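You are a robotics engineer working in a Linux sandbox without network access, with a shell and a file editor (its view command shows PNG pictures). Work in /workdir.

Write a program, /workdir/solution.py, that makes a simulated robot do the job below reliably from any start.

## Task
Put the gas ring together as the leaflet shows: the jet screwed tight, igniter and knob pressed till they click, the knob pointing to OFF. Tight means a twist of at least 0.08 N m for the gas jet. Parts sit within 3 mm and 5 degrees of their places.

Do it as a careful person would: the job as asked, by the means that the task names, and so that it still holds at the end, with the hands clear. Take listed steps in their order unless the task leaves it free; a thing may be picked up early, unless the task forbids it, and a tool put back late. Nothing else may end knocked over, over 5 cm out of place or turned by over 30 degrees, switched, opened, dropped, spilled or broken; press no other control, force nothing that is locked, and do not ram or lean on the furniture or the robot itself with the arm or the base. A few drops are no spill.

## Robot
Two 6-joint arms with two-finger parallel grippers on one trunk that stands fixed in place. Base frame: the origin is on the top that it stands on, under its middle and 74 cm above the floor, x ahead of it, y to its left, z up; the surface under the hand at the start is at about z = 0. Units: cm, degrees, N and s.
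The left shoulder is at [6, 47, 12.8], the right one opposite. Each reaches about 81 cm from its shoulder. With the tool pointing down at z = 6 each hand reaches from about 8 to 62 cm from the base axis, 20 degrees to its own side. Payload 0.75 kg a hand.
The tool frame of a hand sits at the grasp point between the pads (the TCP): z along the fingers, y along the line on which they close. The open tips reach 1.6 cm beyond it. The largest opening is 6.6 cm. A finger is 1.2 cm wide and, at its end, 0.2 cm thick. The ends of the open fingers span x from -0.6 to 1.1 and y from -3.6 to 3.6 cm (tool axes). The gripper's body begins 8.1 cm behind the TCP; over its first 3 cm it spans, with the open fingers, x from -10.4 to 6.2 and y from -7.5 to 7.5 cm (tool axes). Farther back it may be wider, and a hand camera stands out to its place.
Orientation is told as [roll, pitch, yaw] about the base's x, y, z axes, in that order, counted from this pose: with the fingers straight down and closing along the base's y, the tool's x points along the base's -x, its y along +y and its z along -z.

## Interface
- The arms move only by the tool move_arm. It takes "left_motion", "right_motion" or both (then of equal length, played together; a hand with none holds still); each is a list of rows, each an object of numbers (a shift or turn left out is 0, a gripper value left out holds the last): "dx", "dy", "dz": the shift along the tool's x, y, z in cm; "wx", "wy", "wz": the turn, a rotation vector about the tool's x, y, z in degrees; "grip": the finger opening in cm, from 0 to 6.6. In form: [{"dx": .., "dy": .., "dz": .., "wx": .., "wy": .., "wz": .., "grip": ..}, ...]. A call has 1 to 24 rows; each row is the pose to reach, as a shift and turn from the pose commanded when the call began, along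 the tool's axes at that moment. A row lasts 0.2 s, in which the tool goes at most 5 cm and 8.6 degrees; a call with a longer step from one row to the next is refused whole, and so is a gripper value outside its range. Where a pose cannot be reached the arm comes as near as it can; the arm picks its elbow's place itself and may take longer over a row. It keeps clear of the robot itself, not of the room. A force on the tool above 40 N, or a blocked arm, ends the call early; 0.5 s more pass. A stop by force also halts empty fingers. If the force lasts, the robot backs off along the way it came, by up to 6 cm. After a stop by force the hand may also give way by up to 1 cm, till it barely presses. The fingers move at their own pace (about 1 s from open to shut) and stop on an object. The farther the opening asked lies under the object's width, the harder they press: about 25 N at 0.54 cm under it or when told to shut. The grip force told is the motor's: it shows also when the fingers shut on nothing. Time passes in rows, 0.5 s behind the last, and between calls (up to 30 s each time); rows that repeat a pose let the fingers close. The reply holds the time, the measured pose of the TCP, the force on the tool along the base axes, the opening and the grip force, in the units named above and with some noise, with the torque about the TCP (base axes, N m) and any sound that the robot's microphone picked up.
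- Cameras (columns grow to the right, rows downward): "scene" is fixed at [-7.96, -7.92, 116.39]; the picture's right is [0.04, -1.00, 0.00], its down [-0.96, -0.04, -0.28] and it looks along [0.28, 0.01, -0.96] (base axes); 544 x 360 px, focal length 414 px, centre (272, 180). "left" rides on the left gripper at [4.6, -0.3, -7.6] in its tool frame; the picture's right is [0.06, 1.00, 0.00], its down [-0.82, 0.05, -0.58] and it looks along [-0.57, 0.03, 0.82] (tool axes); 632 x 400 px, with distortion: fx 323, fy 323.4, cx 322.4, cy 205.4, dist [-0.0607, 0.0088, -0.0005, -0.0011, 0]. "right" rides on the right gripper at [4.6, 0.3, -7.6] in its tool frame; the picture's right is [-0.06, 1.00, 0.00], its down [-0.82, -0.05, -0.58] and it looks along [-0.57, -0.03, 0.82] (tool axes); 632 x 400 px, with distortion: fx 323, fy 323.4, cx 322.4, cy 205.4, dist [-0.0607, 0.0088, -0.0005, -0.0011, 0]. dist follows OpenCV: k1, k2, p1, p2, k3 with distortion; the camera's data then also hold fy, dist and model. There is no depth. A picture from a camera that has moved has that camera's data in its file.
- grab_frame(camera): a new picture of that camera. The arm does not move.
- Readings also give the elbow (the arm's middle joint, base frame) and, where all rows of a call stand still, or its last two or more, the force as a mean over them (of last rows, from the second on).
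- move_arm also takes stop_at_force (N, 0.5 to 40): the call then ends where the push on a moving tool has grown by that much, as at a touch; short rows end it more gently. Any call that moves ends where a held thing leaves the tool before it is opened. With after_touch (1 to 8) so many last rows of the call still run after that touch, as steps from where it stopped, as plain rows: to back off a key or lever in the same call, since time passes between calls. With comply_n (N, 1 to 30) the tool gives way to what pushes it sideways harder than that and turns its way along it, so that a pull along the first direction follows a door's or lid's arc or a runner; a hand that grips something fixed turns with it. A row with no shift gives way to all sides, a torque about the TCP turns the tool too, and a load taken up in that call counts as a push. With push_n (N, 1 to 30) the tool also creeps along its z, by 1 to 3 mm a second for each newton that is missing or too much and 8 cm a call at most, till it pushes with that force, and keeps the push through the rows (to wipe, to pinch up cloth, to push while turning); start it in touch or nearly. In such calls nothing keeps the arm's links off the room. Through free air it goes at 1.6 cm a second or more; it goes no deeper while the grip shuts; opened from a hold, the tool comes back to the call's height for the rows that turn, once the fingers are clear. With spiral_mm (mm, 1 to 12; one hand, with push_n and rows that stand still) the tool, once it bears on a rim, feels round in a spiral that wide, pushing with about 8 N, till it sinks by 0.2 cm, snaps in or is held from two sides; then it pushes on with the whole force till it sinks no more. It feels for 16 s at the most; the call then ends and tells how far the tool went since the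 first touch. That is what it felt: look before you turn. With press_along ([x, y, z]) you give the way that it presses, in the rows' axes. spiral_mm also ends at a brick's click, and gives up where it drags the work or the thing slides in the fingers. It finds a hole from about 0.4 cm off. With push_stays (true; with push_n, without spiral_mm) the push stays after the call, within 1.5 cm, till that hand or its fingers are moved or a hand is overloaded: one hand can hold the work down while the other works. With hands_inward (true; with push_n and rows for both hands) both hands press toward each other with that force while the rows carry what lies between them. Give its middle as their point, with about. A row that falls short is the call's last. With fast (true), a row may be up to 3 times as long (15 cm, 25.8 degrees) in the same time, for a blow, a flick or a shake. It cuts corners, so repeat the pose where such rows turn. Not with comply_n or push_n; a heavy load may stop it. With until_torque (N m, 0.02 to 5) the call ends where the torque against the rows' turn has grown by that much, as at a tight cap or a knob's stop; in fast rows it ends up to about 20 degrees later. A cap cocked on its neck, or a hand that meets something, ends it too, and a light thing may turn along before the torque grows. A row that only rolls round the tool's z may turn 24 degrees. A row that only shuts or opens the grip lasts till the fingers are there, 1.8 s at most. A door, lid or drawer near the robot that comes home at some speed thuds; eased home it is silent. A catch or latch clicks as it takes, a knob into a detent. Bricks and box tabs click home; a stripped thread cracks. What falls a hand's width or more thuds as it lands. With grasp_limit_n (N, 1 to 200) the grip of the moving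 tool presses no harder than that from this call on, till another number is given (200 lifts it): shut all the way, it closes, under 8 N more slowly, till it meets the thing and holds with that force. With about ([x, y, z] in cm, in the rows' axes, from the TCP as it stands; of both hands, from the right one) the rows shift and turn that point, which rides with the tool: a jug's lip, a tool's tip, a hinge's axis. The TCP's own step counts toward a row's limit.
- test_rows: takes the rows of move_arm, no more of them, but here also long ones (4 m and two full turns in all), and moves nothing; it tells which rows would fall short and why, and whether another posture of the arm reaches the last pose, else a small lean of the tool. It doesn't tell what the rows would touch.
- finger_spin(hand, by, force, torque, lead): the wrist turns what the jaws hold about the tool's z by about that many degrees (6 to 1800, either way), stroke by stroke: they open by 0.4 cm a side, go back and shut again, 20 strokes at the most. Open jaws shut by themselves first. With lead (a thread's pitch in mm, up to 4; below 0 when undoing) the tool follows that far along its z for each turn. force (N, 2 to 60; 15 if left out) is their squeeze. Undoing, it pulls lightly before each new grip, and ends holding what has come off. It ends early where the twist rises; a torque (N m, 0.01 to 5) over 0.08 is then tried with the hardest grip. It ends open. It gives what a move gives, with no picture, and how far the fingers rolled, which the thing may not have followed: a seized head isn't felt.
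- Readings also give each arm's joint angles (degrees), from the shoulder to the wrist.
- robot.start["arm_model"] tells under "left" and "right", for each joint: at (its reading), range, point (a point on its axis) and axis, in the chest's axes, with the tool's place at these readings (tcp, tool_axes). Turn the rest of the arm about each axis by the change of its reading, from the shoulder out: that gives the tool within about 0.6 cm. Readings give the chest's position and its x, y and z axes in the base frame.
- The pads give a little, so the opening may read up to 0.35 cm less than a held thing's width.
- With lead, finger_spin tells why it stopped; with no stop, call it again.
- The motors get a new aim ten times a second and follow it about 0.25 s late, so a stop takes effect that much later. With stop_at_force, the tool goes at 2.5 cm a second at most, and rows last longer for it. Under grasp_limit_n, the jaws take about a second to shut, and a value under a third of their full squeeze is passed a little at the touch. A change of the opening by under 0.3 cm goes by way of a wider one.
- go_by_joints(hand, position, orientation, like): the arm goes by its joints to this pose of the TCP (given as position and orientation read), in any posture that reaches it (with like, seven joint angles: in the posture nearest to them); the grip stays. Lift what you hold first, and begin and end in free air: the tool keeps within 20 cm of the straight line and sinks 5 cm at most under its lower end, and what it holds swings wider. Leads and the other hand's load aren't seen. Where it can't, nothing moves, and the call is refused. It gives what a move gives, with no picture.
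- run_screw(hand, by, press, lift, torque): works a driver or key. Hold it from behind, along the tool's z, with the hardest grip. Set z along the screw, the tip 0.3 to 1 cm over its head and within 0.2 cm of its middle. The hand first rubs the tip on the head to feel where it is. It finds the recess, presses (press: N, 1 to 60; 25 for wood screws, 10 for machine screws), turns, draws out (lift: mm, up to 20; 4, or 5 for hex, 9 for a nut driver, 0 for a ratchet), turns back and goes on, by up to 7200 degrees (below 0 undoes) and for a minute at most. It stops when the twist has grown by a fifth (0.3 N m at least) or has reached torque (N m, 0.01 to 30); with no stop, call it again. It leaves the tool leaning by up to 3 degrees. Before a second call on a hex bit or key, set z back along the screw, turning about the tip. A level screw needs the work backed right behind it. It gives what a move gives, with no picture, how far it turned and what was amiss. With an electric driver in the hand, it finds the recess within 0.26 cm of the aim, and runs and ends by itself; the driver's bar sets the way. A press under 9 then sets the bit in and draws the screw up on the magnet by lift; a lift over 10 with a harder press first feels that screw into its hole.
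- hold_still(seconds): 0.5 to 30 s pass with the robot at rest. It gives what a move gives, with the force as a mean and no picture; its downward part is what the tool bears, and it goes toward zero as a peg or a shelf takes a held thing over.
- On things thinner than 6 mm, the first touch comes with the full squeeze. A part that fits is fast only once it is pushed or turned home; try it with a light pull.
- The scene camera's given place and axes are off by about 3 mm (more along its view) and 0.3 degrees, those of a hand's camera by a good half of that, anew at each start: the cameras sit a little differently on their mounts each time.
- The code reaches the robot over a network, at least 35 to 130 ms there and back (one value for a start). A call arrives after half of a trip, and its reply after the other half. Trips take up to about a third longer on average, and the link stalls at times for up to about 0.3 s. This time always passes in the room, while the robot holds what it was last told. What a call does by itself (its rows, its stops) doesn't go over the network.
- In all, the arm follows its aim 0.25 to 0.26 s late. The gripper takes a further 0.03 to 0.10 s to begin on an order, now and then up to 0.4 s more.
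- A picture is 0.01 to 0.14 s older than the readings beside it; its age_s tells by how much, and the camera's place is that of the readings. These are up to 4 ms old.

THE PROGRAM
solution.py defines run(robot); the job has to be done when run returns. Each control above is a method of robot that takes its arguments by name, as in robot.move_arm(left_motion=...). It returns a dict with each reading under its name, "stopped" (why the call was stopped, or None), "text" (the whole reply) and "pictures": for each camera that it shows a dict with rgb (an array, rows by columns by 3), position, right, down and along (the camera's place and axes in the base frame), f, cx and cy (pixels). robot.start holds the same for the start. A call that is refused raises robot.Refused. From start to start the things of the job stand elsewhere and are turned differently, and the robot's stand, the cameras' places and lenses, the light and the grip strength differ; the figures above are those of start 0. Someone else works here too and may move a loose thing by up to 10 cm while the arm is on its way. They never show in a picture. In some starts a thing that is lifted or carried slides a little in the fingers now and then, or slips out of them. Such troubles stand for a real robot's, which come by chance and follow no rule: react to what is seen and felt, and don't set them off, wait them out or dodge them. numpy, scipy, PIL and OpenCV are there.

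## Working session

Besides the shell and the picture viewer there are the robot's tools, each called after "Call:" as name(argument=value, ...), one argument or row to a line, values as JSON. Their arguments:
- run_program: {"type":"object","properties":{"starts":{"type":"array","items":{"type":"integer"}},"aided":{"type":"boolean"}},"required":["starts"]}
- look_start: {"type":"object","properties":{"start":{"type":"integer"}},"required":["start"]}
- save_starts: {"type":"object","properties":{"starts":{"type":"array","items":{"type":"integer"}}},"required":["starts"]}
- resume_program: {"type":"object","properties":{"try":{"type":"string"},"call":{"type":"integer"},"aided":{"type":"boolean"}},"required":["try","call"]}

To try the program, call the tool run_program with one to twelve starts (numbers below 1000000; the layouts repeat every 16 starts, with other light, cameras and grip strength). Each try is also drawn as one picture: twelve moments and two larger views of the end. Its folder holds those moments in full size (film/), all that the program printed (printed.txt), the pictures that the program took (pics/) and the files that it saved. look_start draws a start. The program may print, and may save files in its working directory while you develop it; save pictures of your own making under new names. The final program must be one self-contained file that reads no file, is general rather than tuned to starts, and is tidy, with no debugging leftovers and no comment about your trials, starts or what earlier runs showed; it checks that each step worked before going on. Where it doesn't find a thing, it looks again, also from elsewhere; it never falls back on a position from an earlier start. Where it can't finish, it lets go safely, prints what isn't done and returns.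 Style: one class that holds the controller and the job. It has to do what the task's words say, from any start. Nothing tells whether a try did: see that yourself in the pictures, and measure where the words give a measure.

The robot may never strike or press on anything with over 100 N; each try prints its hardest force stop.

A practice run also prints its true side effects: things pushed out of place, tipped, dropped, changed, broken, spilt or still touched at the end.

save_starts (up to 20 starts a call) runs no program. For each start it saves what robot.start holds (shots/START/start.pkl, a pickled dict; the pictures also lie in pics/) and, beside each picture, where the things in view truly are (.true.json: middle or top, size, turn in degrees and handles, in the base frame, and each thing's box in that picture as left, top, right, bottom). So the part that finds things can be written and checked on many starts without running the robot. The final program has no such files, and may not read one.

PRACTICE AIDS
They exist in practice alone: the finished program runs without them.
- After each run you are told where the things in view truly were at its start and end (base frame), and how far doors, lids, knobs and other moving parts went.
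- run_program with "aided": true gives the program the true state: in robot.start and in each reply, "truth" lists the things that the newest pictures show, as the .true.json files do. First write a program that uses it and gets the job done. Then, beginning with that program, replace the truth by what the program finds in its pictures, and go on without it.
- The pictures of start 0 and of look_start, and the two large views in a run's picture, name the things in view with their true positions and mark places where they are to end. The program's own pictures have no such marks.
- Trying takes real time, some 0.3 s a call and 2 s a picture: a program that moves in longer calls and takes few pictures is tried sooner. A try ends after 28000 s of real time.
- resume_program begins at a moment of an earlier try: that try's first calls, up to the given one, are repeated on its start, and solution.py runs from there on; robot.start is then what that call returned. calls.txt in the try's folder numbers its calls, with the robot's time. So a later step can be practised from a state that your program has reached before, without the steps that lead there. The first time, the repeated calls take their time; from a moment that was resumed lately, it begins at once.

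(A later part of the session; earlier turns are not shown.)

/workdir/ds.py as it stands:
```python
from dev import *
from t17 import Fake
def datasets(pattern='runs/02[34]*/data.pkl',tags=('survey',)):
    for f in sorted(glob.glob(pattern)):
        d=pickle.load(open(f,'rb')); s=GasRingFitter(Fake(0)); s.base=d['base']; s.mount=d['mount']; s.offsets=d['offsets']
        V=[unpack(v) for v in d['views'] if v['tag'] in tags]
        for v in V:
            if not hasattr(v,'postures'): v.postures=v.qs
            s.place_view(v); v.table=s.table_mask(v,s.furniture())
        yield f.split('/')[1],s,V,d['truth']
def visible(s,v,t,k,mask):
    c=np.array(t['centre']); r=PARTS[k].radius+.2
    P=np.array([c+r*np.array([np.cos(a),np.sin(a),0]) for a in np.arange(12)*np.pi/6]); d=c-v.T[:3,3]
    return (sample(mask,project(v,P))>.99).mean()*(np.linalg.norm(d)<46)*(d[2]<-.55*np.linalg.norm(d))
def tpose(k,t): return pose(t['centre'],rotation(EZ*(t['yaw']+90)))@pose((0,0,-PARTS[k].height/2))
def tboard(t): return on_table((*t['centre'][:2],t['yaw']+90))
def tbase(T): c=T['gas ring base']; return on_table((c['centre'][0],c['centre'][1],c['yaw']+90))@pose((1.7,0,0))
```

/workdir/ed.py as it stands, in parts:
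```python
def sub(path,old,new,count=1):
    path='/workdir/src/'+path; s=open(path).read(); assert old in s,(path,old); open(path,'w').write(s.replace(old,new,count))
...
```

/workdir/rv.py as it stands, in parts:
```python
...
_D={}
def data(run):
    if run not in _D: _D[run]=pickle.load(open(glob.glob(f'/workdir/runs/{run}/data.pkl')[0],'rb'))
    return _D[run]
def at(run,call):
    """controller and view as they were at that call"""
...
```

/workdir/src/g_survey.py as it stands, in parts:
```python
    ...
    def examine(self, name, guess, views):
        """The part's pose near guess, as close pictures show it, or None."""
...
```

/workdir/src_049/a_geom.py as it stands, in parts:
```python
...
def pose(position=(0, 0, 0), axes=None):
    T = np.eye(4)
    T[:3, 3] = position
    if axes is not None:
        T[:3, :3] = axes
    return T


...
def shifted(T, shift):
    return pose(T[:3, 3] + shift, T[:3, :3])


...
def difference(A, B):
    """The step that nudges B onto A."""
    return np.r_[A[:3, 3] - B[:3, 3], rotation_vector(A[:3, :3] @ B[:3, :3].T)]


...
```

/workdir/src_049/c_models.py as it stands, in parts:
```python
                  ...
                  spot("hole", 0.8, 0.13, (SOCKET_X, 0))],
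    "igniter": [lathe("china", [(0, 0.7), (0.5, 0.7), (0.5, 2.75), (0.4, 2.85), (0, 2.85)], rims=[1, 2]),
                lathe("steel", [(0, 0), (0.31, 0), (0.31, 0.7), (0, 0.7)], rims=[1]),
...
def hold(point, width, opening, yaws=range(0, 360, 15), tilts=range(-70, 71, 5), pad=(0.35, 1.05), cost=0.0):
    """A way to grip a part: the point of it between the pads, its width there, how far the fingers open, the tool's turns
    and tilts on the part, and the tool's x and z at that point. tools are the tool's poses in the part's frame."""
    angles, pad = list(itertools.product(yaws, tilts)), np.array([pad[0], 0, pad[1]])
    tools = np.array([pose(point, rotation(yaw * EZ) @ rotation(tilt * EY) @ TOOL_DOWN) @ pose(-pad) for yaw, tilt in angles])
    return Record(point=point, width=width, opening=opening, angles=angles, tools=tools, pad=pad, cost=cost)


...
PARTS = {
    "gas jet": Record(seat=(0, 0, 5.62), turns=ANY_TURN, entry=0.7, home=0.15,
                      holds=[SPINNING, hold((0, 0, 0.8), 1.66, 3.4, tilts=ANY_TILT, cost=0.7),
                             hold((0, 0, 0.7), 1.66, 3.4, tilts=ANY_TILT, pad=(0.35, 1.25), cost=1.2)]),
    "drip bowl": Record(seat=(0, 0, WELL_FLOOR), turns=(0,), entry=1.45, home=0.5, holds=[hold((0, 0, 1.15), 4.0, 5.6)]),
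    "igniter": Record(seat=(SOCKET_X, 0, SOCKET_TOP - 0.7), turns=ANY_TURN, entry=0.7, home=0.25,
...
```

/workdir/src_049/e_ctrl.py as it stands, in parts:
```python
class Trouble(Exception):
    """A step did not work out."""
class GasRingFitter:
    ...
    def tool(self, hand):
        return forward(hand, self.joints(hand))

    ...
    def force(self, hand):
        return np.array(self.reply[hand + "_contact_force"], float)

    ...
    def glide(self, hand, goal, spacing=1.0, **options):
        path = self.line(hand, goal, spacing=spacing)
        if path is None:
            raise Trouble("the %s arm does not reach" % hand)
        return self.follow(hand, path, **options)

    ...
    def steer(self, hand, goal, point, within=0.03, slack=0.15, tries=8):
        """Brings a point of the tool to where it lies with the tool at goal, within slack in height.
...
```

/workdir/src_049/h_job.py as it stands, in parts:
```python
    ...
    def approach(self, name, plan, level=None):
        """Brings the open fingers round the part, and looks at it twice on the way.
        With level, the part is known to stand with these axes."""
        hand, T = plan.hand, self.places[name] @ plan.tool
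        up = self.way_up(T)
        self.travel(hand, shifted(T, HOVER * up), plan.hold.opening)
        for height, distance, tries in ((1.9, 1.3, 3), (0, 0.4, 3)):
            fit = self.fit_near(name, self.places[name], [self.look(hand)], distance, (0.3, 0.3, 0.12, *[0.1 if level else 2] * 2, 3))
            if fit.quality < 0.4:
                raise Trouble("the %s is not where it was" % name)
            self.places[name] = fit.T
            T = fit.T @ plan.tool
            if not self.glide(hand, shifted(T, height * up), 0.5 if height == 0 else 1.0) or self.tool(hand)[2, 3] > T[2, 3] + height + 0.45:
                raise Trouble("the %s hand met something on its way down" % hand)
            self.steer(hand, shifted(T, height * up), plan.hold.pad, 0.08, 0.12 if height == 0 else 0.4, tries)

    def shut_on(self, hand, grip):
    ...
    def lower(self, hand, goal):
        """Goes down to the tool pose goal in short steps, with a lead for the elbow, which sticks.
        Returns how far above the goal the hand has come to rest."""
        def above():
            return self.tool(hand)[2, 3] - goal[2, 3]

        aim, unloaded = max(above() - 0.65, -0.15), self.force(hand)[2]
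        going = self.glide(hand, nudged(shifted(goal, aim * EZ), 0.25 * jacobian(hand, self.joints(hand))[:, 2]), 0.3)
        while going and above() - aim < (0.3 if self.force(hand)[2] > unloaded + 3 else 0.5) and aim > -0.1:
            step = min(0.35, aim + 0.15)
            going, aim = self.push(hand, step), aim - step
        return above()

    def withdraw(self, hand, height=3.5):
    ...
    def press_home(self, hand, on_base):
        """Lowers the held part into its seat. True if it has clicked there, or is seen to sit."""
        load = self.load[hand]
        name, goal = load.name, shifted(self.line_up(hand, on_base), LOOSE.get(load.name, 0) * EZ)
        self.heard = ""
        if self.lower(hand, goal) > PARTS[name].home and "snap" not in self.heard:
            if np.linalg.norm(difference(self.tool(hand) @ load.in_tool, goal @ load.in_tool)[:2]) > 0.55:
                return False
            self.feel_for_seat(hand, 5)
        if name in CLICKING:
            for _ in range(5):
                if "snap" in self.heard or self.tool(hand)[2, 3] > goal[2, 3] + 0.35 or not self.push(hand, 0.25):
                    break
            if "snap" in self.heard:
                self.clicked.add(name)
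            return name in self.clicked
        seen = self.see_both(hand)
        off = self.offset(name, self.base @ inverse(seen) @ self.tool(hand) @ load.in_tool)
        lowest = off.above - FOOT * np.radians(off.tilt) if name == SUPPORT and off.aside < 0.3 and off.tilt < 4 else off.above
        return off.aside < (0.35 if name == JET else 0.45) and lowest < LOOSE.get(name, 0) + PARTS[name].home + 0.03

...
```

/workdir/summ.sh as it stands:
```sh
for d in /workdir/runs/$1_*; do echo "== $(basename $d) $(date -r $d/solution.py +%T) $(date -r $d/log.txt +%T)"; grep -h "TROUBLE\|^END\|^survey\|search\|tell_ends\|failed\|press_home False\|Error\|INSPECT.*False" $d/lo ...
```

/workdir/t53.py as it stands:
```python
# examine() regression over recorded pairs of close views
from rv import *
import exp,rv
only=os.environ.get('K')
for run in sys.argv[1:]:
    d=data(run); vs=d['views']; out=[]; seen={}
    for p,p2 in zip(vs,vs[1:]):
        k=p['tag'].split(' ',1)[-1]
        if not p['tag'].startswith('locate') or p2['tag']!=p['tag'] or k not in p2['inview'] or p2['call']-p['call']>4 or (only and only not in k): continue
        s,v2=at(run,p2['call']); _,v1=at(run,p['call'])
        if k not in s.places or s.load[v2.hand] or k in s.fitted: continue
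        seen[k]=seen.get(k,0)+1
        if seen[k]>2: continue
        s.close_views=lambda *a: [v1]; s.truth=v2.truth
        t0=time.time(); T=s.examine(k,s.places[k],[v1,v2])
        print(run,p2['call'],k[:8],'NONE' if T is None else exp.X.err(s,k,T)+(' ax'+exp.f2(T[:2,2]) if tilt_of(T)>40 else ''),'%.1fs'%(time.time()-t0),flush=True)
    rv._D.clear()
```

```bash
cd /workdir && python - <<'E'
from ed import *
sub('c_models.py','[(0, 0.7), (0.5, 0.7), (0.5, 2.75), (0.4, 2.85), (0, 2.85)]','[(0, 0.7), (0.49, 0.7), (0.49, 2.75), (0.39, 2.85), (0, 2.85)]')
E
grep -h -B3 "met something" runs/04*_*/log.txt runs/039*/log.txt | cut -c1-170; cat src/e_ctrl.py
```

```text
     base [-0.00 0.06 0.08 -0.05 -0.07 0.09]
      SEEN [-0.10 -0.01 0.93] y-0.1 t1.6 
    #409 t=574.6 ['stopped in row 2 (left hand): the force on the tool passed its limit at 40 N (the readings are from after the stop); the commanded pose is now the meas
!! TROUBLE in try_part #409 the left hand met something
--
approach gas jet left tilt 50 cost 8.1 pad [0.35 1.25] goal [37.02 -6.23 5.62] T0 real=277
    #80 t=171.9 ["left hand out of reach, approached as far as the arm can: row 4 (row 4: the arm would meet the robot's body; short by 0.5 cm and 0.0 degrees)"]
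  down q0.75  miss [0.03 -0.14 0.84 -0.88 0.24 -0.13] #80 F[0.10 0.80 1.00] w3.41
!! TROUBLE in try_part #80 the left hand met something on its way down
--
approach igniter left tilt -90 cost 5.1 pad [0.35 1.25] goal [22.57 14.82 6.50] T90 real=638
    #248 t=438.1 ['stopped in row 1 (left hand): the force on the tool passed its limit at 46 N (the readings are from after the stop); the commanded pose is now the meas
  down q0.81  miss [0.04 0.02 0.31 0.00 0.08 -0.52] #248 F[-3.60 -2.00 11.00] w2.90
!! TROUBLE in try_part #248 the left hand met something
--
approach igniter left tilt -90 cost 6.5 pad [0.35 1.25] goal [22.57 14.82 6.50] T90 real=724
    #269 t=498.4 ["left hand out of reach, approached as far as the arm can: row 1 (row 1: the arm would meet the robot's body; short by 0.5 cm and 2.0 degrees)"]
  down q0.81  miss [0.21 -0.04 0.23 0.03 -0.23 0.30] #269 F[-7.60 -8.00 34.50] w2.78
!! TROUBLE in try_part #269 the left hand met something
--
INSPECT gas jet #124 q0.80 SEEN [0.03 0.12 0.45] y-104.8 t2.3  True
approach gas jet right tilt 0 cost 1.4 pad [0.   1.05] goal [36.82 -1.42 6.00] T0 real=479
  down q0.67  miss [0.36 0.14 0.60 0.72 -0.26 0.21] #133 F[3.90 5.70 0.00] w3.43
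!! TROUBLE in try_part #133 the right hand met something on its way down
--
located gas jet #138 [36.81 -1.74 6.01] 
approach gas jet right tilt 0 cost 1.1 pad [0.   1.05] goal [36.80 -1.77 6.00] T0 real=502
  down q0.69  miss [0.35 0.22 0.89 0.86 -0.28 -0.23] #146 F[1.90 2.70 0.80] w3.38
!! TROUBLE in try_part #146 the right hand met something on its way down


class Trouble(Exception):
    """A step did not work out."""


class GasRingFitter:
    """Drives both arms and puts the gas ring together."""

    def __init__(self, robot):
        self.robot = robot
        self.reply = robot.start
        self.offsets = {hand: np.zeros(6) for hand in HANDS}
        self.mount = dict(CAMERA_MOUNT)
        self.command = {hand: self.read_pose(hand) for hand in HANDS}
        self.command_known = dict.fromkeys(HANDS, False)
        self.pushed = {hand: np.zeros(6) for hand in HANDS}
        self.masks = {}
        self.lenses = {}
        self.heard = ""
        self.busy = None
        self.chance = np.random.default_rng(0)
        self.base = None
        self.base_lost = False
        self.wall = shoulder("left")[1] + 11
        self.boards = []
        self.places = {}
        self.load = dict.fromkeys(HANDS)
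        self.fitted = []
        self.handled = set()
        self.clicked = set()
        self.tried = []
        self.barred = []
        self.goes = 0
        self.searches = 0
        self.trouble = ""

    # ------------------------------------------------------------ readings

    def read_pose(self, hand):
        return pose(self.reply[hand + "_position"], tool_axes(self.reply[hand + "_orientation"]))

    def motor_angles(self, hand, read=None):
        q = joints_for(hand, self.read_pose(hand) if read is None else read)
        return np.delete(self.reply[hand + "_joint angles"], 2) if q is None else q

    def joints(self, hand):
        """The true joint angles: the motors' readings and their calibrated offsets."""
        return self.motor_angles(hand) + self.offsets[hand]

    def tool(self, hand):
        return forward(hand, self.joints(hand))

    def width(self, hand):
        return float(self.reply[hand + "_width"])

    def force(self, hand):
        return np.array(self.reply[hand + "_contact_force"], float)

    def laden(self, hand):
        return self.load[hand] is not None and self.load[hand].name == SUPPORT

    def band(self, hand, q):
        return friction_band(hand, q, self.laden(hand))

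    def note(self, reply):
        self.reply = reply
        self.heard += " ".join(line for line in reply["text"].lower().splitlines() if "heard" in line)
        for hand, load in self.load.items():
            if load and ("left the tool" in reply["text"] or self.width(hand) < 0.45 * load.hold.width):
                self.load[hand], self.places[load.name] = None, self.dropped(load.name, self.tool(hand) @ load.in_tool)
                self.lose_command(hand)
                raise Trouble("the %s slipped out of the fingers" % load.name)
        return reply

    # ------------------------------------------------------------ moving

    def play(self, hand, commands, grip=None, **options):
        """Sends commanded poses as rows. True if the arm went through all of them."""
        start, rows = self.command[hand], []
        for T in commands:
            local = inverse(start) @ T
            rows.append(dict(zip(("dx", "dy", "dz", "wx", "wy", "wz"), map(float, np.r_[local[:3, 3], rotation_vector(local)]))))
            if grip is not None:
                rows[-1]["grip"] = float(grip)
        reply = self.note(self.robot.move_arm(**{hand + "_motion": rows}, **options))
        through = not reply["stopped"] and "out of reach" not in reply["text"]
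        if through and not {"push_n", "comply_n"} & set(options):
            self.command[hand] = commands[-1]
        else:
            self.lose_command(hand)
        return through

    def lose_command(self, hand):
        self.command[hand] = self.read_pose(hand)
        self.command_known[hand] = False
        self.pushed[hand] = np.zeros(6)

    def relax(self, hand):
        """Sets the command to where it just bears the arm, so that the hand stays where it is and presses on nothing.
        An outstretched elbow is bent a little, lest it flip over."""
        q = self.motor_angles(hand)
        q = q - self.band(hand, q)[0] + max(21 - q[2], 0) * np.array([0, -0.55, 1, 0, -0.45, 0])
        T = forward(hand, q)
        self.pushed[hand] = np.zeros(6)
        if self.command_known[hand] and np.linalg.norm(difference(T, self.command[hand]) / (4, 4, 4, 7, 7, 7)) < 1 and self.play(hand, [T]):
            return
        angles = Rotation.from_matrix(T[:3, :3] @ TOOL_DOWN).as_euler("xyz", degrees=True)
        self.note(self.robot.go_by_joints(hand=hand, position=T[:3, 3].tolist(), orientation=angles.tolist(), like=np.insert(q, 2, 0).tolist()))
        self.command[hand], self.command_known[hand] = T, True

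    def lead_for(self, hand, q, way):
        """How far each joint trails its command while it moves that way."""
        sag, half = self.band(hand, q)
        return sag - 0.85 * way * half

    def follow(self, hand, path, grip=None, step=3.5, **options):
        """Runs through true joint angles, with the commands led so that sag and friction cancel."""
        here = self.motor_angles(hand)
        commanded = joints_for(hand, self.command[hand])
        trail = np.zeros(6) if commanded is None else here - commanded
        aims, previous, way = [], here, self.pushed[hand].copy()
        sag = self.band(hand, here)[0]
        for q in path:
            q = q - self.offsets[hand]
            reach = difference(forward(hand, q), forward(hand, previous))
            count = int(np.ceil(max(np.linalg.norm(reach[:3]) / step, np.abs(q - previous).max() / 7.5,
                                    np.linalg.norm(reach[3:]) / 7.5, 1e-6)))
            moves = np.abs(q - previous) > 0.03
            again = moves & (np.sign(q - previous) == way)
            way = np.where(moves, np.sign(q - previous), way)
            for between in np.linspace(previous, q, count + 1)[1:]:
                now = self.band(hand, between)[0]
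                trail, sag = trail + now - sag, now
                lead = self.lead_for(hand, between, way)
                loaded = again & (way * (trail - lead) < 0) & (np.abs(q - here).max() < 2)
                trail = np.where(moves & ~loaded, lead, trail)
                aims.append(forward(hand, between - trail))
            previous = q
        commands = [self.command[hand]]
        for aim in aims:
            gap = difference(aim, commands[-1])
            count = int(np.ceil(max(np.linalg.norm(gap[:3]) / 4.8, np.linalg.norm(gap[3:]) / 8.3, 1e-6)))
            commands += [nudged(commands[-1], gap * (i + 1) / count) for i in range(count)]
        for first in range(1, len(commands), 24):
            if not self.play(hand, commands[first:first + 24], grip, **options):
                if "robot's body" in self.reply["text"]:
                    self.barred.append((hand, forward(hand, path[-1])))
                return False
        self.pushed[hand] = way
        return True

    def line(self, hand, goal, start=None, spacing=1.0):
        """Joint angles along the straight line to a tool pose, or None where the arm cannot follow it."""
        start = self.tool(hand) if start is None else start
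        gap = difference(goal, start)
        count = int(np.ceil(max(np.linalg.norm(gap[:3]) / spacing, np.linalg.norm(gap[3:]) / 5, 1e-6)))
        path = [joints_for(hand, nudged(start, gap * (i + 1) / count)) for i in range(count)]
        return None if any(q is None for q in path) else path

    def glide(self, hand, goal, spacing=1.0, **options):
        path = self.line(hand, goal, spacing=spacing)
        if path is None:
            raise Trouble("the %s arm does not reach" % hand)
        return self.follow(hand, path, **options)

    def creep(self, hand, step):
        """A small step of some joints. A joint that turns back may fall short, but does not overshoot.
        The friction of shoulder and elbow is less well known, so it is made up for only where they turn back."""
        q, commanded = self.motor_angles(hand), joints_for(hand, self.command[hand])
        if commanded is None:
            raise Trouble("the %s arm is at the end of its reach" % hand)
        way = np.sign(step) * (np.abs(step) > 0.02)
        sag, half = self.band(hand, q)
        onward, afresh = commanded + step * np.abs(way), q + step - sag + 0.65 * way * half
        slack = (way * (afresh - onward) > 0) & ((way != self.pushed[hand]) | (np.arange(6) > 2))
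        self.pushed[hand] = np.where(way == 0, self.pushed[hand], way)
        aim = np.where(slack, afresh, onward)
        count = int(np.ceil(max(np.abs(aim - commanded).max() / 1.5, 1)))
        return self.play(hand, [forward(hand, between) for between in np.linspace(commanded, aim, count + 1)[1:]])

    def steer(self, hand, goal, point, within=0.03, slack=0.15, tries=8):
        """Brings a point of the tool to where it lies with the tool at goal, within slack in height.
        The wrist has least friction, so it makes the sideways corrections. The shoulder alone sets the height,
        but the elbow lifts a heavy part. Goes no lower than where it bears on something, and gives up where the hand tilts."""
        start, goal = self.tool(hand), goal @ pose(point)
        for remaining in range(tries, -1, -1):
            if self.force(hand)[2] > 7:
                self.relax(hand)
                goal[2, 3] = max(goal[2, 3], apply(self.tool(hand), point)[2])
            q = self.joints(hand)
            miss = difference(goal, forward(hand, q) @ pose(point))
            if np.linalg.norm(miss[:2]) < within and abs(miss[2]) < slack and abs(miss[5]) < 0.4:
                return True
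            if not remaining:
                return np.linalg.norm(miss[:2]) < 3 * within
            if angle_between(start[:3, 2], forward(hand, q)[:3, 2]) > (1.5 if self.laden(hand) else 3):
                return False
            lifter = 2 if self.laden(hand) and miss[2] > 0 else 1
            joints, axes = ([lifter, 3, 4, 5], [0, 1, 2, 5]) if abs(miss[2]) > 0.7 * slack else ([3, 4, 5], [0, 1, 5])
            step = np.zeros(6)
            step[joints] = np.linalg.lstsq(jacobian(hand, q, point)[np.ix_(axes, joints)], miss[axes], rcond=1e-2)[0]
            if not self.creep(hand, step / max(np.abs(step[:3]).max() / 1.2, 1)):
                raise Trouble("the %s hand met something" % hand)

    def push(self, hand, depth, step=0.3, **options):
        """Moves the command straight down (up, if depth is below zero)."""
        count = int(np.ceil(abs(depth) / step))
        return self.play(hand, [shifted(self.command[hand], -depth * (i + 1) / count * EZ) for i in range(count)], **options)

    def roll(self, hand, degrees, step, **options):
        """Turns the last joint alone; above zero, it turns a screw in."""
        count = int(np.ceil(max(abs(degrees) / step, 1)))
        return self.play(hand, [self.command[hand] @ turned(EZ, degrees * (i + 1) / count) for i in range(count)], **options)

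    def set_grip(self, hand, opening, **options):
        self.play(hand, [self.command[hand]], opening, **options)
        return self.width(hand)

    # ------------------------------------------------------------ looking

    def grab(self, camera):
        return make_view(self.robot.grab_frame(camera=camera)["pictures"][camera])

    def look(self, hand):
        """A picture of that hand's camera, at its calibrated place, with the fingers masked."""
        view = self.grab(hand)
        view.hand, view.width, view.postures = hand, self.width(hand), {each: self.joints(each) for each in HANDS}
        view.angles = self.motor_angles(hand, view.T @ inverse(CAMERA_MOUNT[hand]))
        return self.place_view(view)

    def place_view(self, view):
        view.tool = forward(view.hand, view.angles + self.offsets[view.hand])
        view.T = view.tool @ self.mount[view.hand]
        key = (view.hand, round(view.width, 1))
        if key not in self.masks:
            height, width = view.free.shape
            rays = camera_rays(view, np.mgrid[0:height:2, 0:width:2][::-1].reshape(2, -1).T + 0.5)
            mount = self.mount[view.hand]
            clear = cast(finger_solids(key[1], True), mount[:3, 3], rays @ mount[:3, :3].T)[1] < 0
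            clear = cv2.resize(clear.reshape((height + 1) // 2, -1).astype(np.float32), (width, height), interpolation=cv2.INTER_NEAREST)
            self.masks[key] = cv2.erode(clear, np.ones((3, 3), np.uint8))
        view.free, view.slopes = self.masks[key], {}
        view.grey = np.array(tones(4 * view.rgb[view.free < 0.5].mean(0)))
        if view.width > WIDE - 0.2:
            inner = cv2.erode(view.free, np.ones((31, 31), np.uint8), borderValue=0)
            self.lenses[view.hand] = Record(lens=view.lens, dist=view.dist, free=inner)
        return view

    # ------------------------------------------------------------ calibration

    def calibrate_mount(self, hand, views):
        """Where the camera sits on the hand, from the edges of the fingers."""
        sights = [(Record(**{**vars(view), "free": np.ones_like(view.free)}), finger_solids(view.width),
                   lambda x: inverse(nudged(CAMERA_MOUNT[hand], x)), ()) for view in views]
        step, _, _ = fit_edges(sights, np.zeros(6), lambda x: x / [0.12, 0.12, 0.12, 0.17, 0.17, 0.17], (20, 12, 6, 3, 2), 5)
        self.mount[hand] = nudged(CAMERA_MOUNT[hand], step)
        self.masks = {}

    def see_base(self, view, guess):
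        """The base's pose in the camera, with its covariance, or None."""
        seen = max((search_shift(view, BASE, turned(EZ, roll) @ inverse(view.T) @ guess, 60, 4, (), 10) for roll in (-6, -3, 0, 3, 6)),
                   key=lambda found: found[0])[1]
        step, covariance, (match,) = fit_edges([(view, BASE, lambda x: pose(x[:3], rotation(x[3:])) @ seen, ())],
                                               np.zeros(6), lambda x: x / (1, 1, 1, 3, 3, 3), (12, 8, 5, 3, 2, 2))
        if match.share < 0.6 or match.count < 60:
            return None
        return Record(hand=view.hand, angles=view.angles, seen=pose(step[:3], rotation(step[3:])) @ seen, covariance=covariance)

    def solve_offsets(self, sightings):
        """The joint offsets of both arms and the base's place that explain all sightings of the base best."""
        slack = np.diag(np.square([0.04, 0.04, 0.04, 0.12, 0.12, 0.12]))
        scales = [np.linalg.inv(np.linalg.cholesky(s.covariance + slack)) for s in sightings]
        start = np.r_[np.zeros(12), self.base[:2, 3], heading(self.base[:2, 0])]
        spread = np.r_[np.tile([1.0, 0.5, 1.0, 2.5, 2.0, 3.5], 2), 1.0, 1.0, 1.0]

        def misses(x):
            out = [(x - start) / spread]
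            for s, scale in zip(sightings, scales):
                camera = forward(s.hand, s.angles + (x[:6] if s.hand == "left" else x[6:12])) @ self.mount[s.hand]
                off = inverse(camera) @ on_table(x[12:]) @ inverse(s.seen)
                out.append(scale @ np.r_[off[:3, 3], rotation_vector(off)])
            return np.concatenate(out)

        x = least_squares(misses, start, loss="soft_l1", f_scale=2.0).x
        self.offsets, self.base = {"left": x[:6], "right": x[6:12]}, on_table(x[12:])
```

```bash
cd /workdir && python - <<'E'
from ed import *
sub('h_job.py','''            T = fit.T @ plan.tool
            if not self.glide(hand, shifted(T, height * up), 0.5 if height == 0 else 1.0) or self.tool(hand)[2, 3] > T[2, 3] + height + 0.45:
                raise Trouble("the %s hand met something on its way down" % hand)
            self.steer(hand, shifted(T, height * up), plan.hold.pad, 0.08, 0.12 if height == 0 else 0.4, tries)
''','''            goal = shifted(fit.T @ plan.tool, height * up)
            free = self.glide(hand, goal, 1.0 if height else 0.5) and (self.short_of(hand, goal) < 0.45 or self.force(hand)[2] < 4)
            if free:
                self.steer(hand, goal, plan.hold.pad, 0.08, 0.4 if height else 0.12, 3)
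            if not free or self.short_of(hand, goal) > 0.6:
                raise Trouble("the %s hand met something on its way down" % hand)
''')
sub('h_job.py','for height, distance, tries in ((1.9, 1.3, 3), (0, 0.4, 3)):','for height, distance in ((1.9, 1.3), (0, 0.4)):')
sub('h_job.py','''        def above():
            return self.tool(hand)[2, 3] - goal[2, 3]

        aim, unloaded = max(above() - 0.65, -0.15), self.force(hand)[2]''','''        aim, unloaded = max(self.short_of(hand, goal) - 0.65, -0.15), self.force(hand)[2]''')
sub('h_job.py','while going and above() - aim <','while going and self.short_of(hand, goal) - aim <')
sub('h_job.py','        return above()\n','        return self.short_of(hand, goal)\n')
sub('h_job.py','self.tool(hand)[2, 3] > goal[2, 3] + 0.35 or','self.short_of(hand, goal) > 0.35 or')
sub('e_ctrl.py','''    def width(self, hand):''','''    def short_of(self, hand, goal):
        """How far the tool is above that pose."""
        return self.tool(hand)[2, 3] - goal[2, 3]

    def width(self, hand):''')
E
for d in runs/049_* runs/048_*; do echo "== $d"; awk '/CHECKPOINT.*drip bowl/{f=1} /CHECKPOINT.*igniter/{f=0} f' $d/log.txt | grep "load q\|SEEN\|SPIRAL\|down q" | awk '/down q/{printf "D:%s ",$2} /load q/{printf "L:%s(%s) ",$2,$9} /^ +SEEN/{printf "%s ",$5} /SPIRAL/{printf "SP "} /INSPECT/{printf "I:%s/%s ",$5,$10} END{print ""}' | tr -d ']' ; done
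```

```text
== runs/049_start227
D:q0.45 L:q0.40(-0.28) L:q0.36(0.04) y0.5 L:q0.43(-2.74) y2.8 SP L:q0.47(-1.73) y1.2 I:q0.53/y5.2 I:q0.72/y5.9 I:q0.71/y5.9 I:q0.77/y6.9 I:q0.76/y6.8 D:q0.58 L:q0.54(0.19) L:q0.48(0.23) y0.1 L:q0.51(-0.29) y0.3 L:q0.53(0.94) y-1.0 L:q0.55(0.41) y-0.6 I:q0.59/y1.6 I:q0.77/y0.1 
== runs/049_start239
D:q0.59 L:q0.54(-0.58) L:q0.47(0.30) y-0.2 L:q0.50(-1.62) y2.3 L:q0.58(-0.85) y0.1 I:q0.51/y1.5 I:q0.76/y-2.1 
== runs/049_start240
D:q0.62 L:q0.53(-0.31) L:q0.52(-1.10) y1.5 L:q0.48(1.35) y-1.4 L:q0.55(-2.09) y2.2 I:q0.58/y1.9 I:q0.77/y2.9 
== runs/049_start241
D:q0.61 L:q0.47(0.26) L:q0.49(3.29) y-2.9 L:q0.51(0.87) y-1.1 L:q0.54(-1.19) y1.4 I:q0.68/y1.7 I:q0.75/y2.8 
== runs/049_start243
D:q0.59 L:q0.43(0.22) L:q0.49(-0.22) y0.6 L:q0.51(-0.37) y0.4 L:q0.53(-0.09) y-0.1 I:q0.63/y-1.2 I:q0.72/y0.5 
== runs/049_start246
D:q0.66 L:q0.46(1.33) L:q0.52(-0.13) y0.5 L:q0.49(-0.82) y1.1 L:q0.57(-0.35) y0.9 I:q0.57/y-0.1 I:q0.74/y-0.4 
== runs/049_start252
D:q0.64 L:q0.50(-0.62) L:q0.53(0.37) y-0.0 L:q0.49(-0.65) y0.6 L:q0.49(0.56) y-0.5 I:q0.56/y-1.2 I:q0.77/y0.0 
== runs/049_start255
D:q0.61 L:q0.53(-0.57) L:q0.47(1.36) y-1.2 L:q0.52(-2.00) y3.0 SP L:q0.50(-1.41) y0.6 I:q0.55/y0.6 I:q0.76/y-0.1 
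== runs/048_start221
D:q0.53 L:q0.46(-0.80) L:q0.44(0.11) y-0.4 L:q0.39(-0.63) y0.8 L:q0.48(-0.06) y-0.0 I:q0.58/y-0.9 I:q0.78/y-1.7 
== runs/048_start224
D:q0.63 L:q0.48(-0.30) L:q0.56(-1.84) y2.0 L:q0.47(-0.12) y0.2 L:q0.55(-0.42) y0.6 I:q0.61/y0.1 I:q0.76/y0.9 
== runs/048_start225
D:q0.57 D:q0.64 D:q0.60 L:q0.59(0.21) D:q0.62 L:q0.64(-0.03) L:q0.61(-3.35) y3.5 L:q0.58(-0.30) y0.3 L:q0.60(-0.20) y-0.2 I:q0.59/y-0.3 I:q0.78/y0.9 
== runs/048_start227
D:q0.60 L:q0.50(-0.13) L:q0.53(0.42) y0.4 L:q0.51(-1.02) y0.9 L:q0.56(0.32) y-0.5 I:q0.57/y0.1 I:q0.72/y0.2 
== runs/048_start231
D:q0.61 L:q0.45(-1.15) L:q0.54(2.49) y-2.4 L:q0.49(0.48) y-0.5 L:q0.49(-0.68) y0.5 I:q0.54/y-0.0 I:q0.74/y-1.0 
== runs/048_start232
D:q0.61 L:q0.41(0.30) L:q0.49(0.08) y0.3 L:q0.46(-1.55) y1.7 L:q0.51(0.21) y-0.2 I:q0.59/y-0.2 I:q0.79/y-0.2 
== runs/048_start237
D:q0.55 L:q0.48(-0.81) L:q0.46(1.29) y-1.0 L:q0.50(-0.79) y2.1 SP L:q0.55(-1.83) y0.6 I:q0.56/y0.8 I:q0.76/y0.6 
== runs/048_start239
D:q0.60 L:q0.52(-0.43) L:q0.48(0.34) y-0.3 L:q0.42(-1.09) y1.0 L:q0.53(-0.02) y-0.3 I:q0.44/y0.6 I:q0.76/y-2.4 
```

```bash
cd /workdir && K=knob python t53.py 049_start243 049_start227 049_start241 049_start255 048_start231 2>&1 | cut -c1-120; K=bowl python t53.py 049_start243 049_start227 2>&1 | cut -c1-120; cp dev_solution.py solution.py; cat solution.py
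```

```text
import sys; sys.path.insert(0,'/workdir')
from exp import *
def run(robot): dev_run(robot)
```

```bash
cd /workdir && cat > t84.py <<'E'
# examine regression without truth: compares with the pose at the last approach look
from rv import *
import rv
k=[n for n in PARTS if sys.argv[1] in n][0]
for run in [os.path.basename(r) for r in sorted(glob.glob('runs/04[3489]_*'))][int(sys.argv[2])::2]:
    vs=data(run)['views']
    i=next((i for i,(p,p2) in enumerate(zip(vs,vs[1:])) if p['tag']==p2['tag']=='locate '+k),None)
    if i is None: continue
    s,v=at(run,vs[i+1]['call']); v0=at(run,vs[i]['call'])[1]
    if k not in s.places: continue
    ref=[pickle.loads(p['state'])['places'].get(k) for p in vs[i:] if p['tag']=='approach '+k][1]
    T=s.examine(k,s.places[k],[v0,v])
    print(run,'NONE' if T is None else difference(T,ref).round(1),flush=True)
    rv._D.clear()
E
(python t84.py knob 0 > /tmp/a0.txt 2>&1 & python t84.py knob 1 > /tmp/a1.txt 2>&1; wait); cat /tmp/a0.txt /tmp/a1.txt | cut -c1-130
```

```text
043_start208 [-0.  -0.   0.  -0.5  0.2  0.5]
043_start210 [-0.   0.   0.   0.1 -0.6 -0.1]
043_start212 [-0.  -0.  -0.1 -0.1 -0.5 -0.5]
043_start214 [ 0.2  0.2 -0.   0.8 -0.2  0.5]
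044_start216 [ 0.  -0.   0.  -0.1 -0.4  0.2]
044_start218 [ 0.1 -0.   0.   0.2  0.1 -0. ]
044_start220 [-0.1  0.   0.1  0.2  0.1 -1. ]
044_start222 [0.1 0.1 0.1 0.4 0.8 0.5]
048_start221 [-0.  -0.   0.   0.3  0.3  0.1]
048_start225 [ 0.  -0.   0.1  0.8  0.1 -0.5]
048_start231 [-0.  -0.   0.  -0.3  0.7  0.2]
048_start237 [-0.  -0.   0.   0.1 -0.4 -0.6]
049_start227 [ 0.   0.   0.1 -0.4 -1.7  0.3]
049_start240 [-0.1  0.   0.1  0.4  0.9 -1.1]
049_start243 [-0.   0.   0.1  0.2 -1.2  0.7]
049_start252 [-0.   0.1  0.1  0.7 -0.   0.9]
043_start209 [ 0.1  0.1  0.1  0.8  0.4 -0.2]
043_start211 [-0.   0.   0.1 -0.3 -1.5 -0.5]
043_start213 [ 0.   0.1  0.1 -0.2  0.3  0.6]
043_start215 [-0.1  0.   0.  -0.   0.8  0.3]
044_start217 [-0.  -0.  -0.  -0.1  0.6  0.9]
044_start219 [-0.   0.  -0.  -0.5  0.  -0.3]
044_start223 [-0.1  0.1 -0.   0.2 -0.3  0.5]
048_start224 [ 0.  -0.  -0.   0.   0.8 -0.6]
048_start232 [ 0.   0.   0.1  0.1 -0.4 -0.1]
049_start239 [ 0.   0.1  0.   0.  -0.4  0.4]
049_start241 [ 0.   0.   0.2  2.1 -0.2 -1.4]
049_start246 [ 0.1  0.1 -0.   0.7 -0.4  0.8]
049_start255 [-0.   0.1  0.   0.4  0.2 -1. ]
```

Call:
run_program(
  starts=[256,257,258,259,260,261,262,263],
)

```text
start 256: the program ran to its end; ended at 757 s after 543 calls; force stops 0; side effects: none; picture: runs/050_start256/film.png
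truly, at the start (base frame, cm): gas ring base middle [35.0, -6.0, 3.8], turned -90.0 degrees; drip bowl middle [45.4, -42.7, 1.9], turned -170.0 degrees; burner body middle [17.5, -25.4, 1.7], turned -56.0 degrees; flame crown middle [22.4, -43.5, 1.7], turned -23.0 degrees; burner cover middle [25.0, -54.6, 0.9], turned -160.0 degrees; pan support middle [41.1, 32.6, 2.9], turned 155.0 degrees; gas jet middle [23.1, 39.9, 0.8], turned 174.0 degrees; blue board middle [34.4, 25.1, 1.0], turned -95.0 degrees; blue board middle [33.6, -38.7, 0.5], turned -84.0 degrees; leaflet middle [61.6, -3.4, 13.3], turned -92.0 degrees
truly, at the end (base frame, cm): gas ring base middle [35.0, -6.0, 3.8], turned -90.0 degrees; drip bowl middle [36.7, -6.0, 5.5], turned -89.0 degrees; burner body middle [36.7, -6.1, 6.3], turned -38.0 degrees; flame crown middle [36.7, -6.1, 8.1], turned 5.0 degrees; burner cover middle [36.7, -6.2, 8.8], turned 6.0 degrees; pan support middle [36.7, -6.0, 8.4], turned 180.0 degrees; igniter middle [33.0, -6.0, 6.4], turned 127.0 degrees; control knob middle [24.2, -6.0, 7.4], turned -88.0 degrees; blue board middle [33.6, -38.6, 0.5], turned -84.0 degrees; blue board middle [34.4, 25.1, 1.0], turned -95.0 degrees
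The gas ring is put together.

start 257: the program ran to its end; ended at 806 s after 508 calls; force stops 0; side effects: none; picture: runs/050_start257/film.png
truly, at the start (base frame, cm): gas ring base middle [30.0, -6.0, 3.8], turned -90.0 degrees; drip bowl middle [38.6, -44.0, 1.9], turned -91.0 degrees; burner body middle [13.1, -23.7, 2.7], turned 81.0 degrees; flame crown middle [30.2, -57.3, 0.7], turned 99.0 degrees; burner cover middle [9.8, -12.6, 0.7], turned -115.0 degrees; pan support middle [35.8, 24.3, 3.4], turned -103.0 degrees; control knob middle [18.3, 40.8, 1.8], turned 49.0 degrees; leaflet middle [56.8, -3.6, 13.3], turned -89.0 degrees; blue board middle [31.7, 26.2, 1.0], turned -103.0 degrees; blue board middle [28.4, -33.5, 0.5], turned -84.0 degrees
truly, at the end (base frame, cm): gas ring base middle [30.0, -6.0, 3.8], turned -90.0 degrees; drip bowl middle [31.7, -6.0, 5.5], turned -90.0 degrees; burner body middle [31.7, -6.0, 6.3], turned 45.0 degrees; flame crown middle [31.7, -6.0, 8.1], turned 104.0 degrees; burner cover middle [31.7, -5.9, 8.8], turned 2.0 degrees; pan support middle [31.7, -6.1, 8.4], turned -180.0 degrees; igniter middle [28.0, -6.0, 6.5], turned -102.0 degrees; control knob middle [19.2, -6.0, 7.4], turned -91.0 degrees; blue board middle [28.4, -33.5, 0.5], turned -84.0 degrees; blue board middle [32.0, 26.1, 1.0], turned -102.0 degrees; leaflet middle [56.8, -3.6, 13.3], turned -89.0 degrees
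The gas ring is put together.

start 258: the program ran to its end; ended at 627 s after 414 calls; force stops 0; side effects: none; picture: runs/050_start258/film.png
truly, at the start (base frame, cm): gas ring base middle [35.0, 4.0, 3.8], turned -90.0 degrees; drip bowl middle [48.7, -36.3, 1.9], turned 149.0 degrees; burner body middle [28.7, -31.4, 2.7], turned -65.0 degrees; flame crown middle [19.1, -21.1, 1.3], turned 148.0 degrees; burner cover middle [22.0, -40.8, 0.7], turned -102.0 degrees; pan support middle [34.4, 39.1, 3.4], turned 126.0 degrees; igniter middle [30.8, 19.3, 1.7], turned -6.0 degrees; control knob middle [17.4, 13.1, 1.2], turned 66.0 degrees; blue board middle [37.1, -28.2, 0.5], turned -72.0 degrees; leaflet middle [60.5, 4.0, 13.3], turned -90.0 degrees; blue board middle [33.9, 34.4, 1.0], turned -106.0 degrees
truly, at the end (base frame, cm): gas ring base middle [35.0, 4.0, 3.8], turned -90.0 degrees; drip bowl middle [36.8, 4.0, 5.5], turned -90.0 degrees; burner body middle [36.7, 4.0, 6.3], turned -31.0 degrees; flame crown middle [36.7, 4.0, 8.1], turned 60.0 degrees; burner cover middle [36.7, 4.0, 8.8], turned 102.0 degrees; pan support middle [36.8, 4.0, 8.4], turned 90.0 degrees; igniter middle [33.0, 4.0, 6.4], turned 39.0 degrees; control knob middle [24.2, 4.0, 7.4], turned -90.0 degrees; blue board middle [33.9, 34.4, 1.0], turned -106.0 degrees; blue board middle [37.1, -28.2, 0.5], turned -72.0 degrees
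The gas ring is put together.

start 259: the program ran to its end; ended at 767 s after 521 calls; force stops 0; side effects: none; picture: runs/050_start259/film.png
truly, at the start (base frame, cm): gas ring base middle [35.0, -1.5, 3.8], turned -92.0 degrees; drip bowl middle [36.2, -46.3, 1.9], turned -69.0 degrees; burner body middle [19.6, -31.7, 2.7], turned 152.0 degrees; flame crown middle [13.6, -11.1, 0.7], turned 133.0 degrees; burner cover middle [21.6, -46.4, 1.7], turned 101.0 degrees; pan support middle [37.1, 28.9, 3.4], turned -95.0 degrees; gas jet middle [29.0, 46.2, 0.9], turned -150.0 degrees; igniter middle [45.4, 13.6, 0.5], turned -12.0 degrees; control knob middle [20.9, 14.8, 1.2], turned -98.0 degrees; blue board middle [34.2, -34.8, 0.5], turned -82.0 degrees; leaflet middle [60.5, -1.0, 13.3], turned -90.0 degrees; blue board middle [32.7, 30.2, 1.0], turned -95.0 degrees
truly, at the end (base frame, cm): gas ring base middle [34.9, -1.6, 3.8], turned -92.0 degrees; drip bowl middle [36.6, -1.6, 5.5], turned -92.0 degrees; burner body middle [36.7, -1.6, 6.3], turned 95.0 degrees; flame crown middle [36.6, -1.6, 8.1], turned 100.0 degrees; burner cover middle [36.7, -1.6, 8.8], turned -7.0 degrees; pan support middle [36.6, -1.7, 8.4], turned 178.0 degrees; igniter middle [32.9, -1.5, 6.4], turned 129.0 degrees; control knob middle [24.1, -1.2, 7.4], turned -93.0 degrees; blue board middle [34.2, -34.8, 0.5], turned -82.0 degrees; blue board middle [32.7, 30.2, 1.0], turned -95.0 degrees
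The gas ring is put together.

start 260: the program ran to its end; ended at 652 s after 451 calls; force stops 0; side effects: none; picture: runs/050_start260/film.png
truly, at the start (base frame, cm): gas ring base middle [35.0, -6.0, 3.8], turned -90.0 degrees; drip bowl middle [49.2, -40.5, 1.9], turned -78.0 degrees; burner body middle [15.2, -12.4, 1.7], turned 177.0 degrees; flame crown middle [18.5, -24.0, 1.2], turned 72.0 degrees; burner cover middle [16.2, -34.9, 0.7], turned 121.0 degrees; pan support middle [44.3, 29.9, 2.9], turned 90.0 degrees; gas jet middle [17.4, 20.0, 0.9], turned 100.0 degrees; control knob middle [39.2, 15.3, 2.2], turned 59.0 degrees; blue board middle [36.3, 27.2, 1.0], turned -100.0 degrees; blue board middle [35.9, -35.4, 0.5], turned -77.0 degrees; leaflet middle [61.3, -6.1, 13.3], turned -90.0 degrees
truly, at the end (base frame, cm): gas ring base middle [35.0, -6.1, 3.8], turned -90.0 degrees; drip bowl middle [36.7, -6.0, 5.5], turned -89.0 degrees; flame crown middle [36.7, -6.1, 8.1], turned 28.0 degrees; burner cover middle [36.7, -6.1, 8.8], turned 32.0 degrees; pan support middle [36.8, -6.0, 8.4], turned 90.0 degrees; igniter middle [33.0, -6.1, 6.4], turned -42.0 degrees; control knob middle [24.2, -6.0, 7.4], turned -90.0 degrees; blue board middle [35.9, -35.4, 0.5], turned -77.0 degrees; blue board middle [36.3, 27.2, 1.0], turned -100.0 degrees
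The gas ring is put together.

start 261: the program ran to its end; ended at 938 s after 653 calls; force stops 0; side effects: none; picture: runs/050_start261/film.png
truly, at the start (base frame, cm): gas ring base middle [34.3, 4.7, 3.8], turned -90.0 degrees; drip bowl middle [35.3, -45.7, 1.6], turned -69.0 degrees; burner body middle [49.5, -28.4, 2.7], turned -111.0 degrees; flame crown middle [20.6, -31.9, 1.3], turned -132.0 degrees; burner cover middle [20.2, -24.2, 1.7], turned -1.0 degrees; pan support middle [34.4, 33.8, 3.4], turned 71.0 degrees; gas jet middle [33.5, 53.9, 0.9], turned 71.0 degrees; control knob middle [46.2, 46.2, 2.2], turned 75.0 degrees; blue board middle [38.5, 36.9, 1.0], turned -114.0 degrees; leaflet middle [60.7, 4.5, 13.3], turned -88.0 degrees; blue board middle [37.3, -28.9, 0.5], turned -66.0 degrees
truly, at the end (base frame, cm): gas ring base middle [34.0, 5.0, 3.8], turned -92.0 degrees; drip bowl middle [35.7, 4.9, 5.5], turned -91.0 degrees; burner body middle [35.8, 5.0, 6.3], turned -81.0 degrees; flame crown middle [35.8, 5.0, 8.1], turned 56.0 degrees; burner cover middle [35.8, 5.1, 8.8], turned -174.0 degrees; pan support middle [35.7, 5.0, 8.4], turned -2.0 degrees; igniter middle [32.0, 5.1, 6.4], turned -74.0 degrees; control knob middle [23.2, 5.3, 7.4], turned -92.0 degrees; blue board middle [38.5, 36.9, 1.0], turned -114.0 degrees; blue board middle [37.4, -28.9, 0.5], turned -66.0 degrees
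The gas ring is put together.

start 262: the program ran to its end; ended at 680 s after 471 calls; force stops 0; side effects: none; picture: runs/050_start262/film.png
truly, at the start (base frame, cm): gas ring base middle [34.3, -6.2, 3.8], turned -88.0 degrees; drip bowl middle [47.9, -41.5, 1.9], turned -37.0 degrees; burner body middle [31.8, -29.6, 2.7], turned 101.0 degrees; flame crown middle [20.2, -41.6, 1.5], turned -74.0 degrees; burner cover middle [19.2, -34.0, 1.7], turned -26.0 degrees; pan support middle [39.9, 29.0, 3.4], turned -25.0 degrees; gas jet middle [16.4, 4.3, 0.9], turned 135.0 degrees; igniter middle [33.5, 10.8, 1.7], turned 58.0 degrees; control knob middle [14.4, 27.5, 1.2], turned -27.0 degrees; blue board middle [35.7, -39.8, 0.5], turned -77.0 degrees; blue board middle [33.5, 25.7, 1.0], turned -103.0 degrees; leaflet middle [61.3, -5.7, 13.3], turned -88.0 degrees
truly, at the end (base frame, cm): gas ring base middle [34.3, -6.2, 3.8], turned -88.0 degrees; drip bowl middle [35.9, -6.1, 5.5], turned -87.0 degrees; burner body middle [36.0, -6.2, 6.3], turned 118.0 degrees; flame crown middle [36.0, -6.3, 8.1], turned 50.0 degrees; burner cover middle [36.0, -6.3, 8.8], turned -10.0 degrees; pan support middle [36.0, -6.2, 8.4], turned 1.0 degrees; igniter middle [32.3, -6.3, 6.4], turned 52.0 degrees; control knob middle [23.5, -6.5, 7.4], turned -88.0 degrees; blue board middle [35.7, -39.8, 0.5], turned -77.0 degrees; blue board middle [33.5, 25.7, 1.0], turned -103.0 degrees
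The gas ring is put together.

start 263: the program ran to its end; ended at 1527 s after 568 calls; force stops 0; side effects: none; picture: runs/050_start263/film.png
truly, at the start (base frame, cm): gas ring base middle [30.0, 4.0, 3.8], turned -90.0 degrees; drip bowl middle [33.9, -20.7, 1.9], turned 25.0 degrees; burner body middle [24.1, -42.6, 2.2], turned -92.0 degrees; flame crown middle [37.3, -35.5, 1.7], turned 64.0 degrees; burner cover middle [10.3, -9.3, 0.7], turned 4.0 degrees; pan support middle [32.5, 28.1, 3.4], turned -18.0 degrees; control knob middle [24.8, 48.8, 1.9], turned -33.0 degrees; blue board middle [31.5, 33.5, 1.0], turned -102.0 degrees; leaflet middle [55.5, 4.0, 13.3], turned -90.0 degrees; blue board middle [31.5, -25.5, 0.5], turned -78.0 degrees
truly, at the end (base frame, cm): gas ring base middle [30.0, 4.0, 3.8], turned -90.0 degrees; drip bowl middle [33.9, -20.7, 1.9], turned 25.0 degrees; burner body middle [24.1, -42.6, 2.2], turned -92.0 degrees; flame crown middle [37.3, -35.5, 1.7], turned 64.0 degrees; burner cover middle [10.3, -9.3, 0.7], turned 4.0 degrees; pan support middle [32.5, 28.1, 3.4], turned -18.0 degrees; control knob middle [24.8, 48.8, 1.9], turned -33.0 degrees; blue board middle [31.5, 33.5, 1.0], turned -102.0 degrees; blue board middle [31.5, -25.5, 0.5], turned -78.0 degrees; leaflet middle [55.5, 4.0, 13.3], turned -90.0 degrees
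Not fitted: gas jet, drip bowl, igniter, burner body, flame crown, burner cover, pan support, control knob (the gas jet cannot be gripped where it lies).
```

```bash
cd /workdir; bash summ.sh 050 | cut -c1-150 | awk 'NR<70'
```

```text
== 050_start256 04:46:58 05:06:35
survey: wall-base 63.7 boards 2 missing []
  tell_ends [0.12 0.99 0.04] [0.14 0.99 0.05] #81
INSPECT gas jet #108 q0.75 SEEN [-12.12 5.17 0.59] y-119.5 t1.9  False
!! TROUBLE in try_part #287 the burner body does not show between the fingers
!! TROUBLE in withdraw #288 the burner body slipped out of the fingers
!! TROUBLE in try_part #306 the burner body slipped out of the fingers
INSPECT control knob #504 q0.85 SEEN [-0.01 0.05 0.28] y-4.6 t0.3  False
INSPECT control knob #509 q0.46 SEEN [-0.02 0.10 0.25] y-5.6 t1.0  False
INSPECT control knob #509 q0.45 SEEN [-0.01 0.10 0.25] y-5.7 t1.0  False
END t=757 real=1176 calls 543 cpu=108 mem=299 8
74:t=139 199:t=345 238:t=390 272:t=426 346:t=515 377:t=553 419:t=600 452:t=640 
288F 288F 288F 220T 5T 2T 14F 14F g22
== 050_start257 04:46:57 05:09:16
survey: wall-base 63.7 boards 2 missing []
!! TROUBLE in try_part #324 the flame crown does not show where it was put
!! TROUBLE in try_part #345 the burner cover slipped out of the fingers
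INSPECT burner cover #351 q0.33 SEEN [0.01 -0.02 0.53] y58.9 t12.9  False
  examine failed burner cover #351 2 [30.84 -5.98 8.62] 
  examine failed burner cover #355 2 [29.33 -2.99 7.06] 
  search burner cover #355-359 [26.66 -7.20 7.39] 
INSPECT burner cover #363 q0.77 SEEN [-5.27 -1.30 -0.84] y-2.7 t29.8  False
END t=806 real=1337 calls 508 cpu=117 mem=285 8
74:t=156 168:t=329 209:t=376 248:t=431 293:t=487 328:t=548 395:t=645 430:t=691 
288F 288F 288F 239T 2T 1T 15F 15F g31
== 050_start258 04:46:58 05:03:36
survey: wall-base 63.6 boards 2 missing []
!! TROUBLE in try_part #308 the burner cover slipped out of the fingers
  examine failed burner cover #313 2 [26.29 -36.81 1.00] 
!! TROUBLE in try_part #334 the burner cover slipped out of the fingers
END t=627 real=997 calls 414 cpu=81 mem=276 8
64:t=119 154:t=278 194:t=349 227:t=389 266:t=437 293:t=469 340:t=537 376:t=574 
287F 288F 288F 276T 13T 3T 15F 15F g21
== 050_start259 04:46:34 05:07:25
survey: wall-base 64.3 boards 2 missing []
  tell_ends [-0.89 -0.46 -0.02] [-0.89 -0.46 -0.04] #103
INSPECT gas jet #103 q0.68 SEEN [-12.33 4.80 0.52] y117.4 t91.3  False
!! TROUBLE in try_part #200 the drip bowl slipped out of the fingers
  examine failed drip bowl #205 2 [33.76 -28.78 1.00] 
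  examine failed igniter #256 2 [45.83 14.92 0.32] 
INSPECT igniter #284 q0.63 SEEN [-8.06 4.53 0.29] y-150.5 t90.2  False
INSPECT igniter #309 q0.73 SEEN [0.04 -0.14 0.41] y74.6 t1.9  False
!! TROUBLE in try_part #329 the burner body slipped out of the fingers
  examine failed burner body #334 2 [34.07 -7.68 6.20] 
END t=767 real=1250 calls 521 cpu=151 mem=303 8
71:t=115 183:t=315 250:t=390 313:t=504 370:t=587 407:t=626 444:t=671 479:t=714 
288F 288F 288F 232T 2T 2T 15F 15F g34
== 050_start260 04:46:55 05:04:37
survey: wall-base 63.7 boards 2 missing []
!! TROUBLE in try_part #333 the burner cover does not show between the fingers
!! TROUBLE in withdraw #334 the burner cover slipped out of the fingers
END t=652 real=1061 calls 451 cpu=87 mem=293 8
69:t=124 158:t=284 199:t=328 235:t=370 279:t=448 319:t=487 364:t=545 398:t=580 
288F 288F 288F 206T 4T 1T 15F 15F g23
== 050_start261 04:46:35 05:15:11
survey: wall-base 62.6 boards 2 missing []
!! TROUBLE in try_part #339 the burner cover does not show between the fingers
!! TROUBLE in withdraw #340 the burner cover slipped out of the fingers
!! TROUBLE in try_part #355 the burner cover slipped out of the fingers
  examine failed burner cover #360 2 [21.03 -28.29 1.03] 
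  press_home False #461 F[-4.80 9.70 26.00] w1.28
  press_home False #481 F[-1.80 6.50 19.50] w1.28
  press_home False #500 F[1.80 -2.00 18.00] w1.27
!! TROUBLE in try_part #502 the control knob does not go into its seat
!! TROUBLE in try_part #530 the base does not show
!! TROUBLE in try_part #559 the base does not show
  examine failed control knob #575 2 [45.97 46.89 1.15] 
!! TROUBLE in try_part #592 the base does not show
END t=938 real=1715 calls 653 cpu=112 mem=270 8
```

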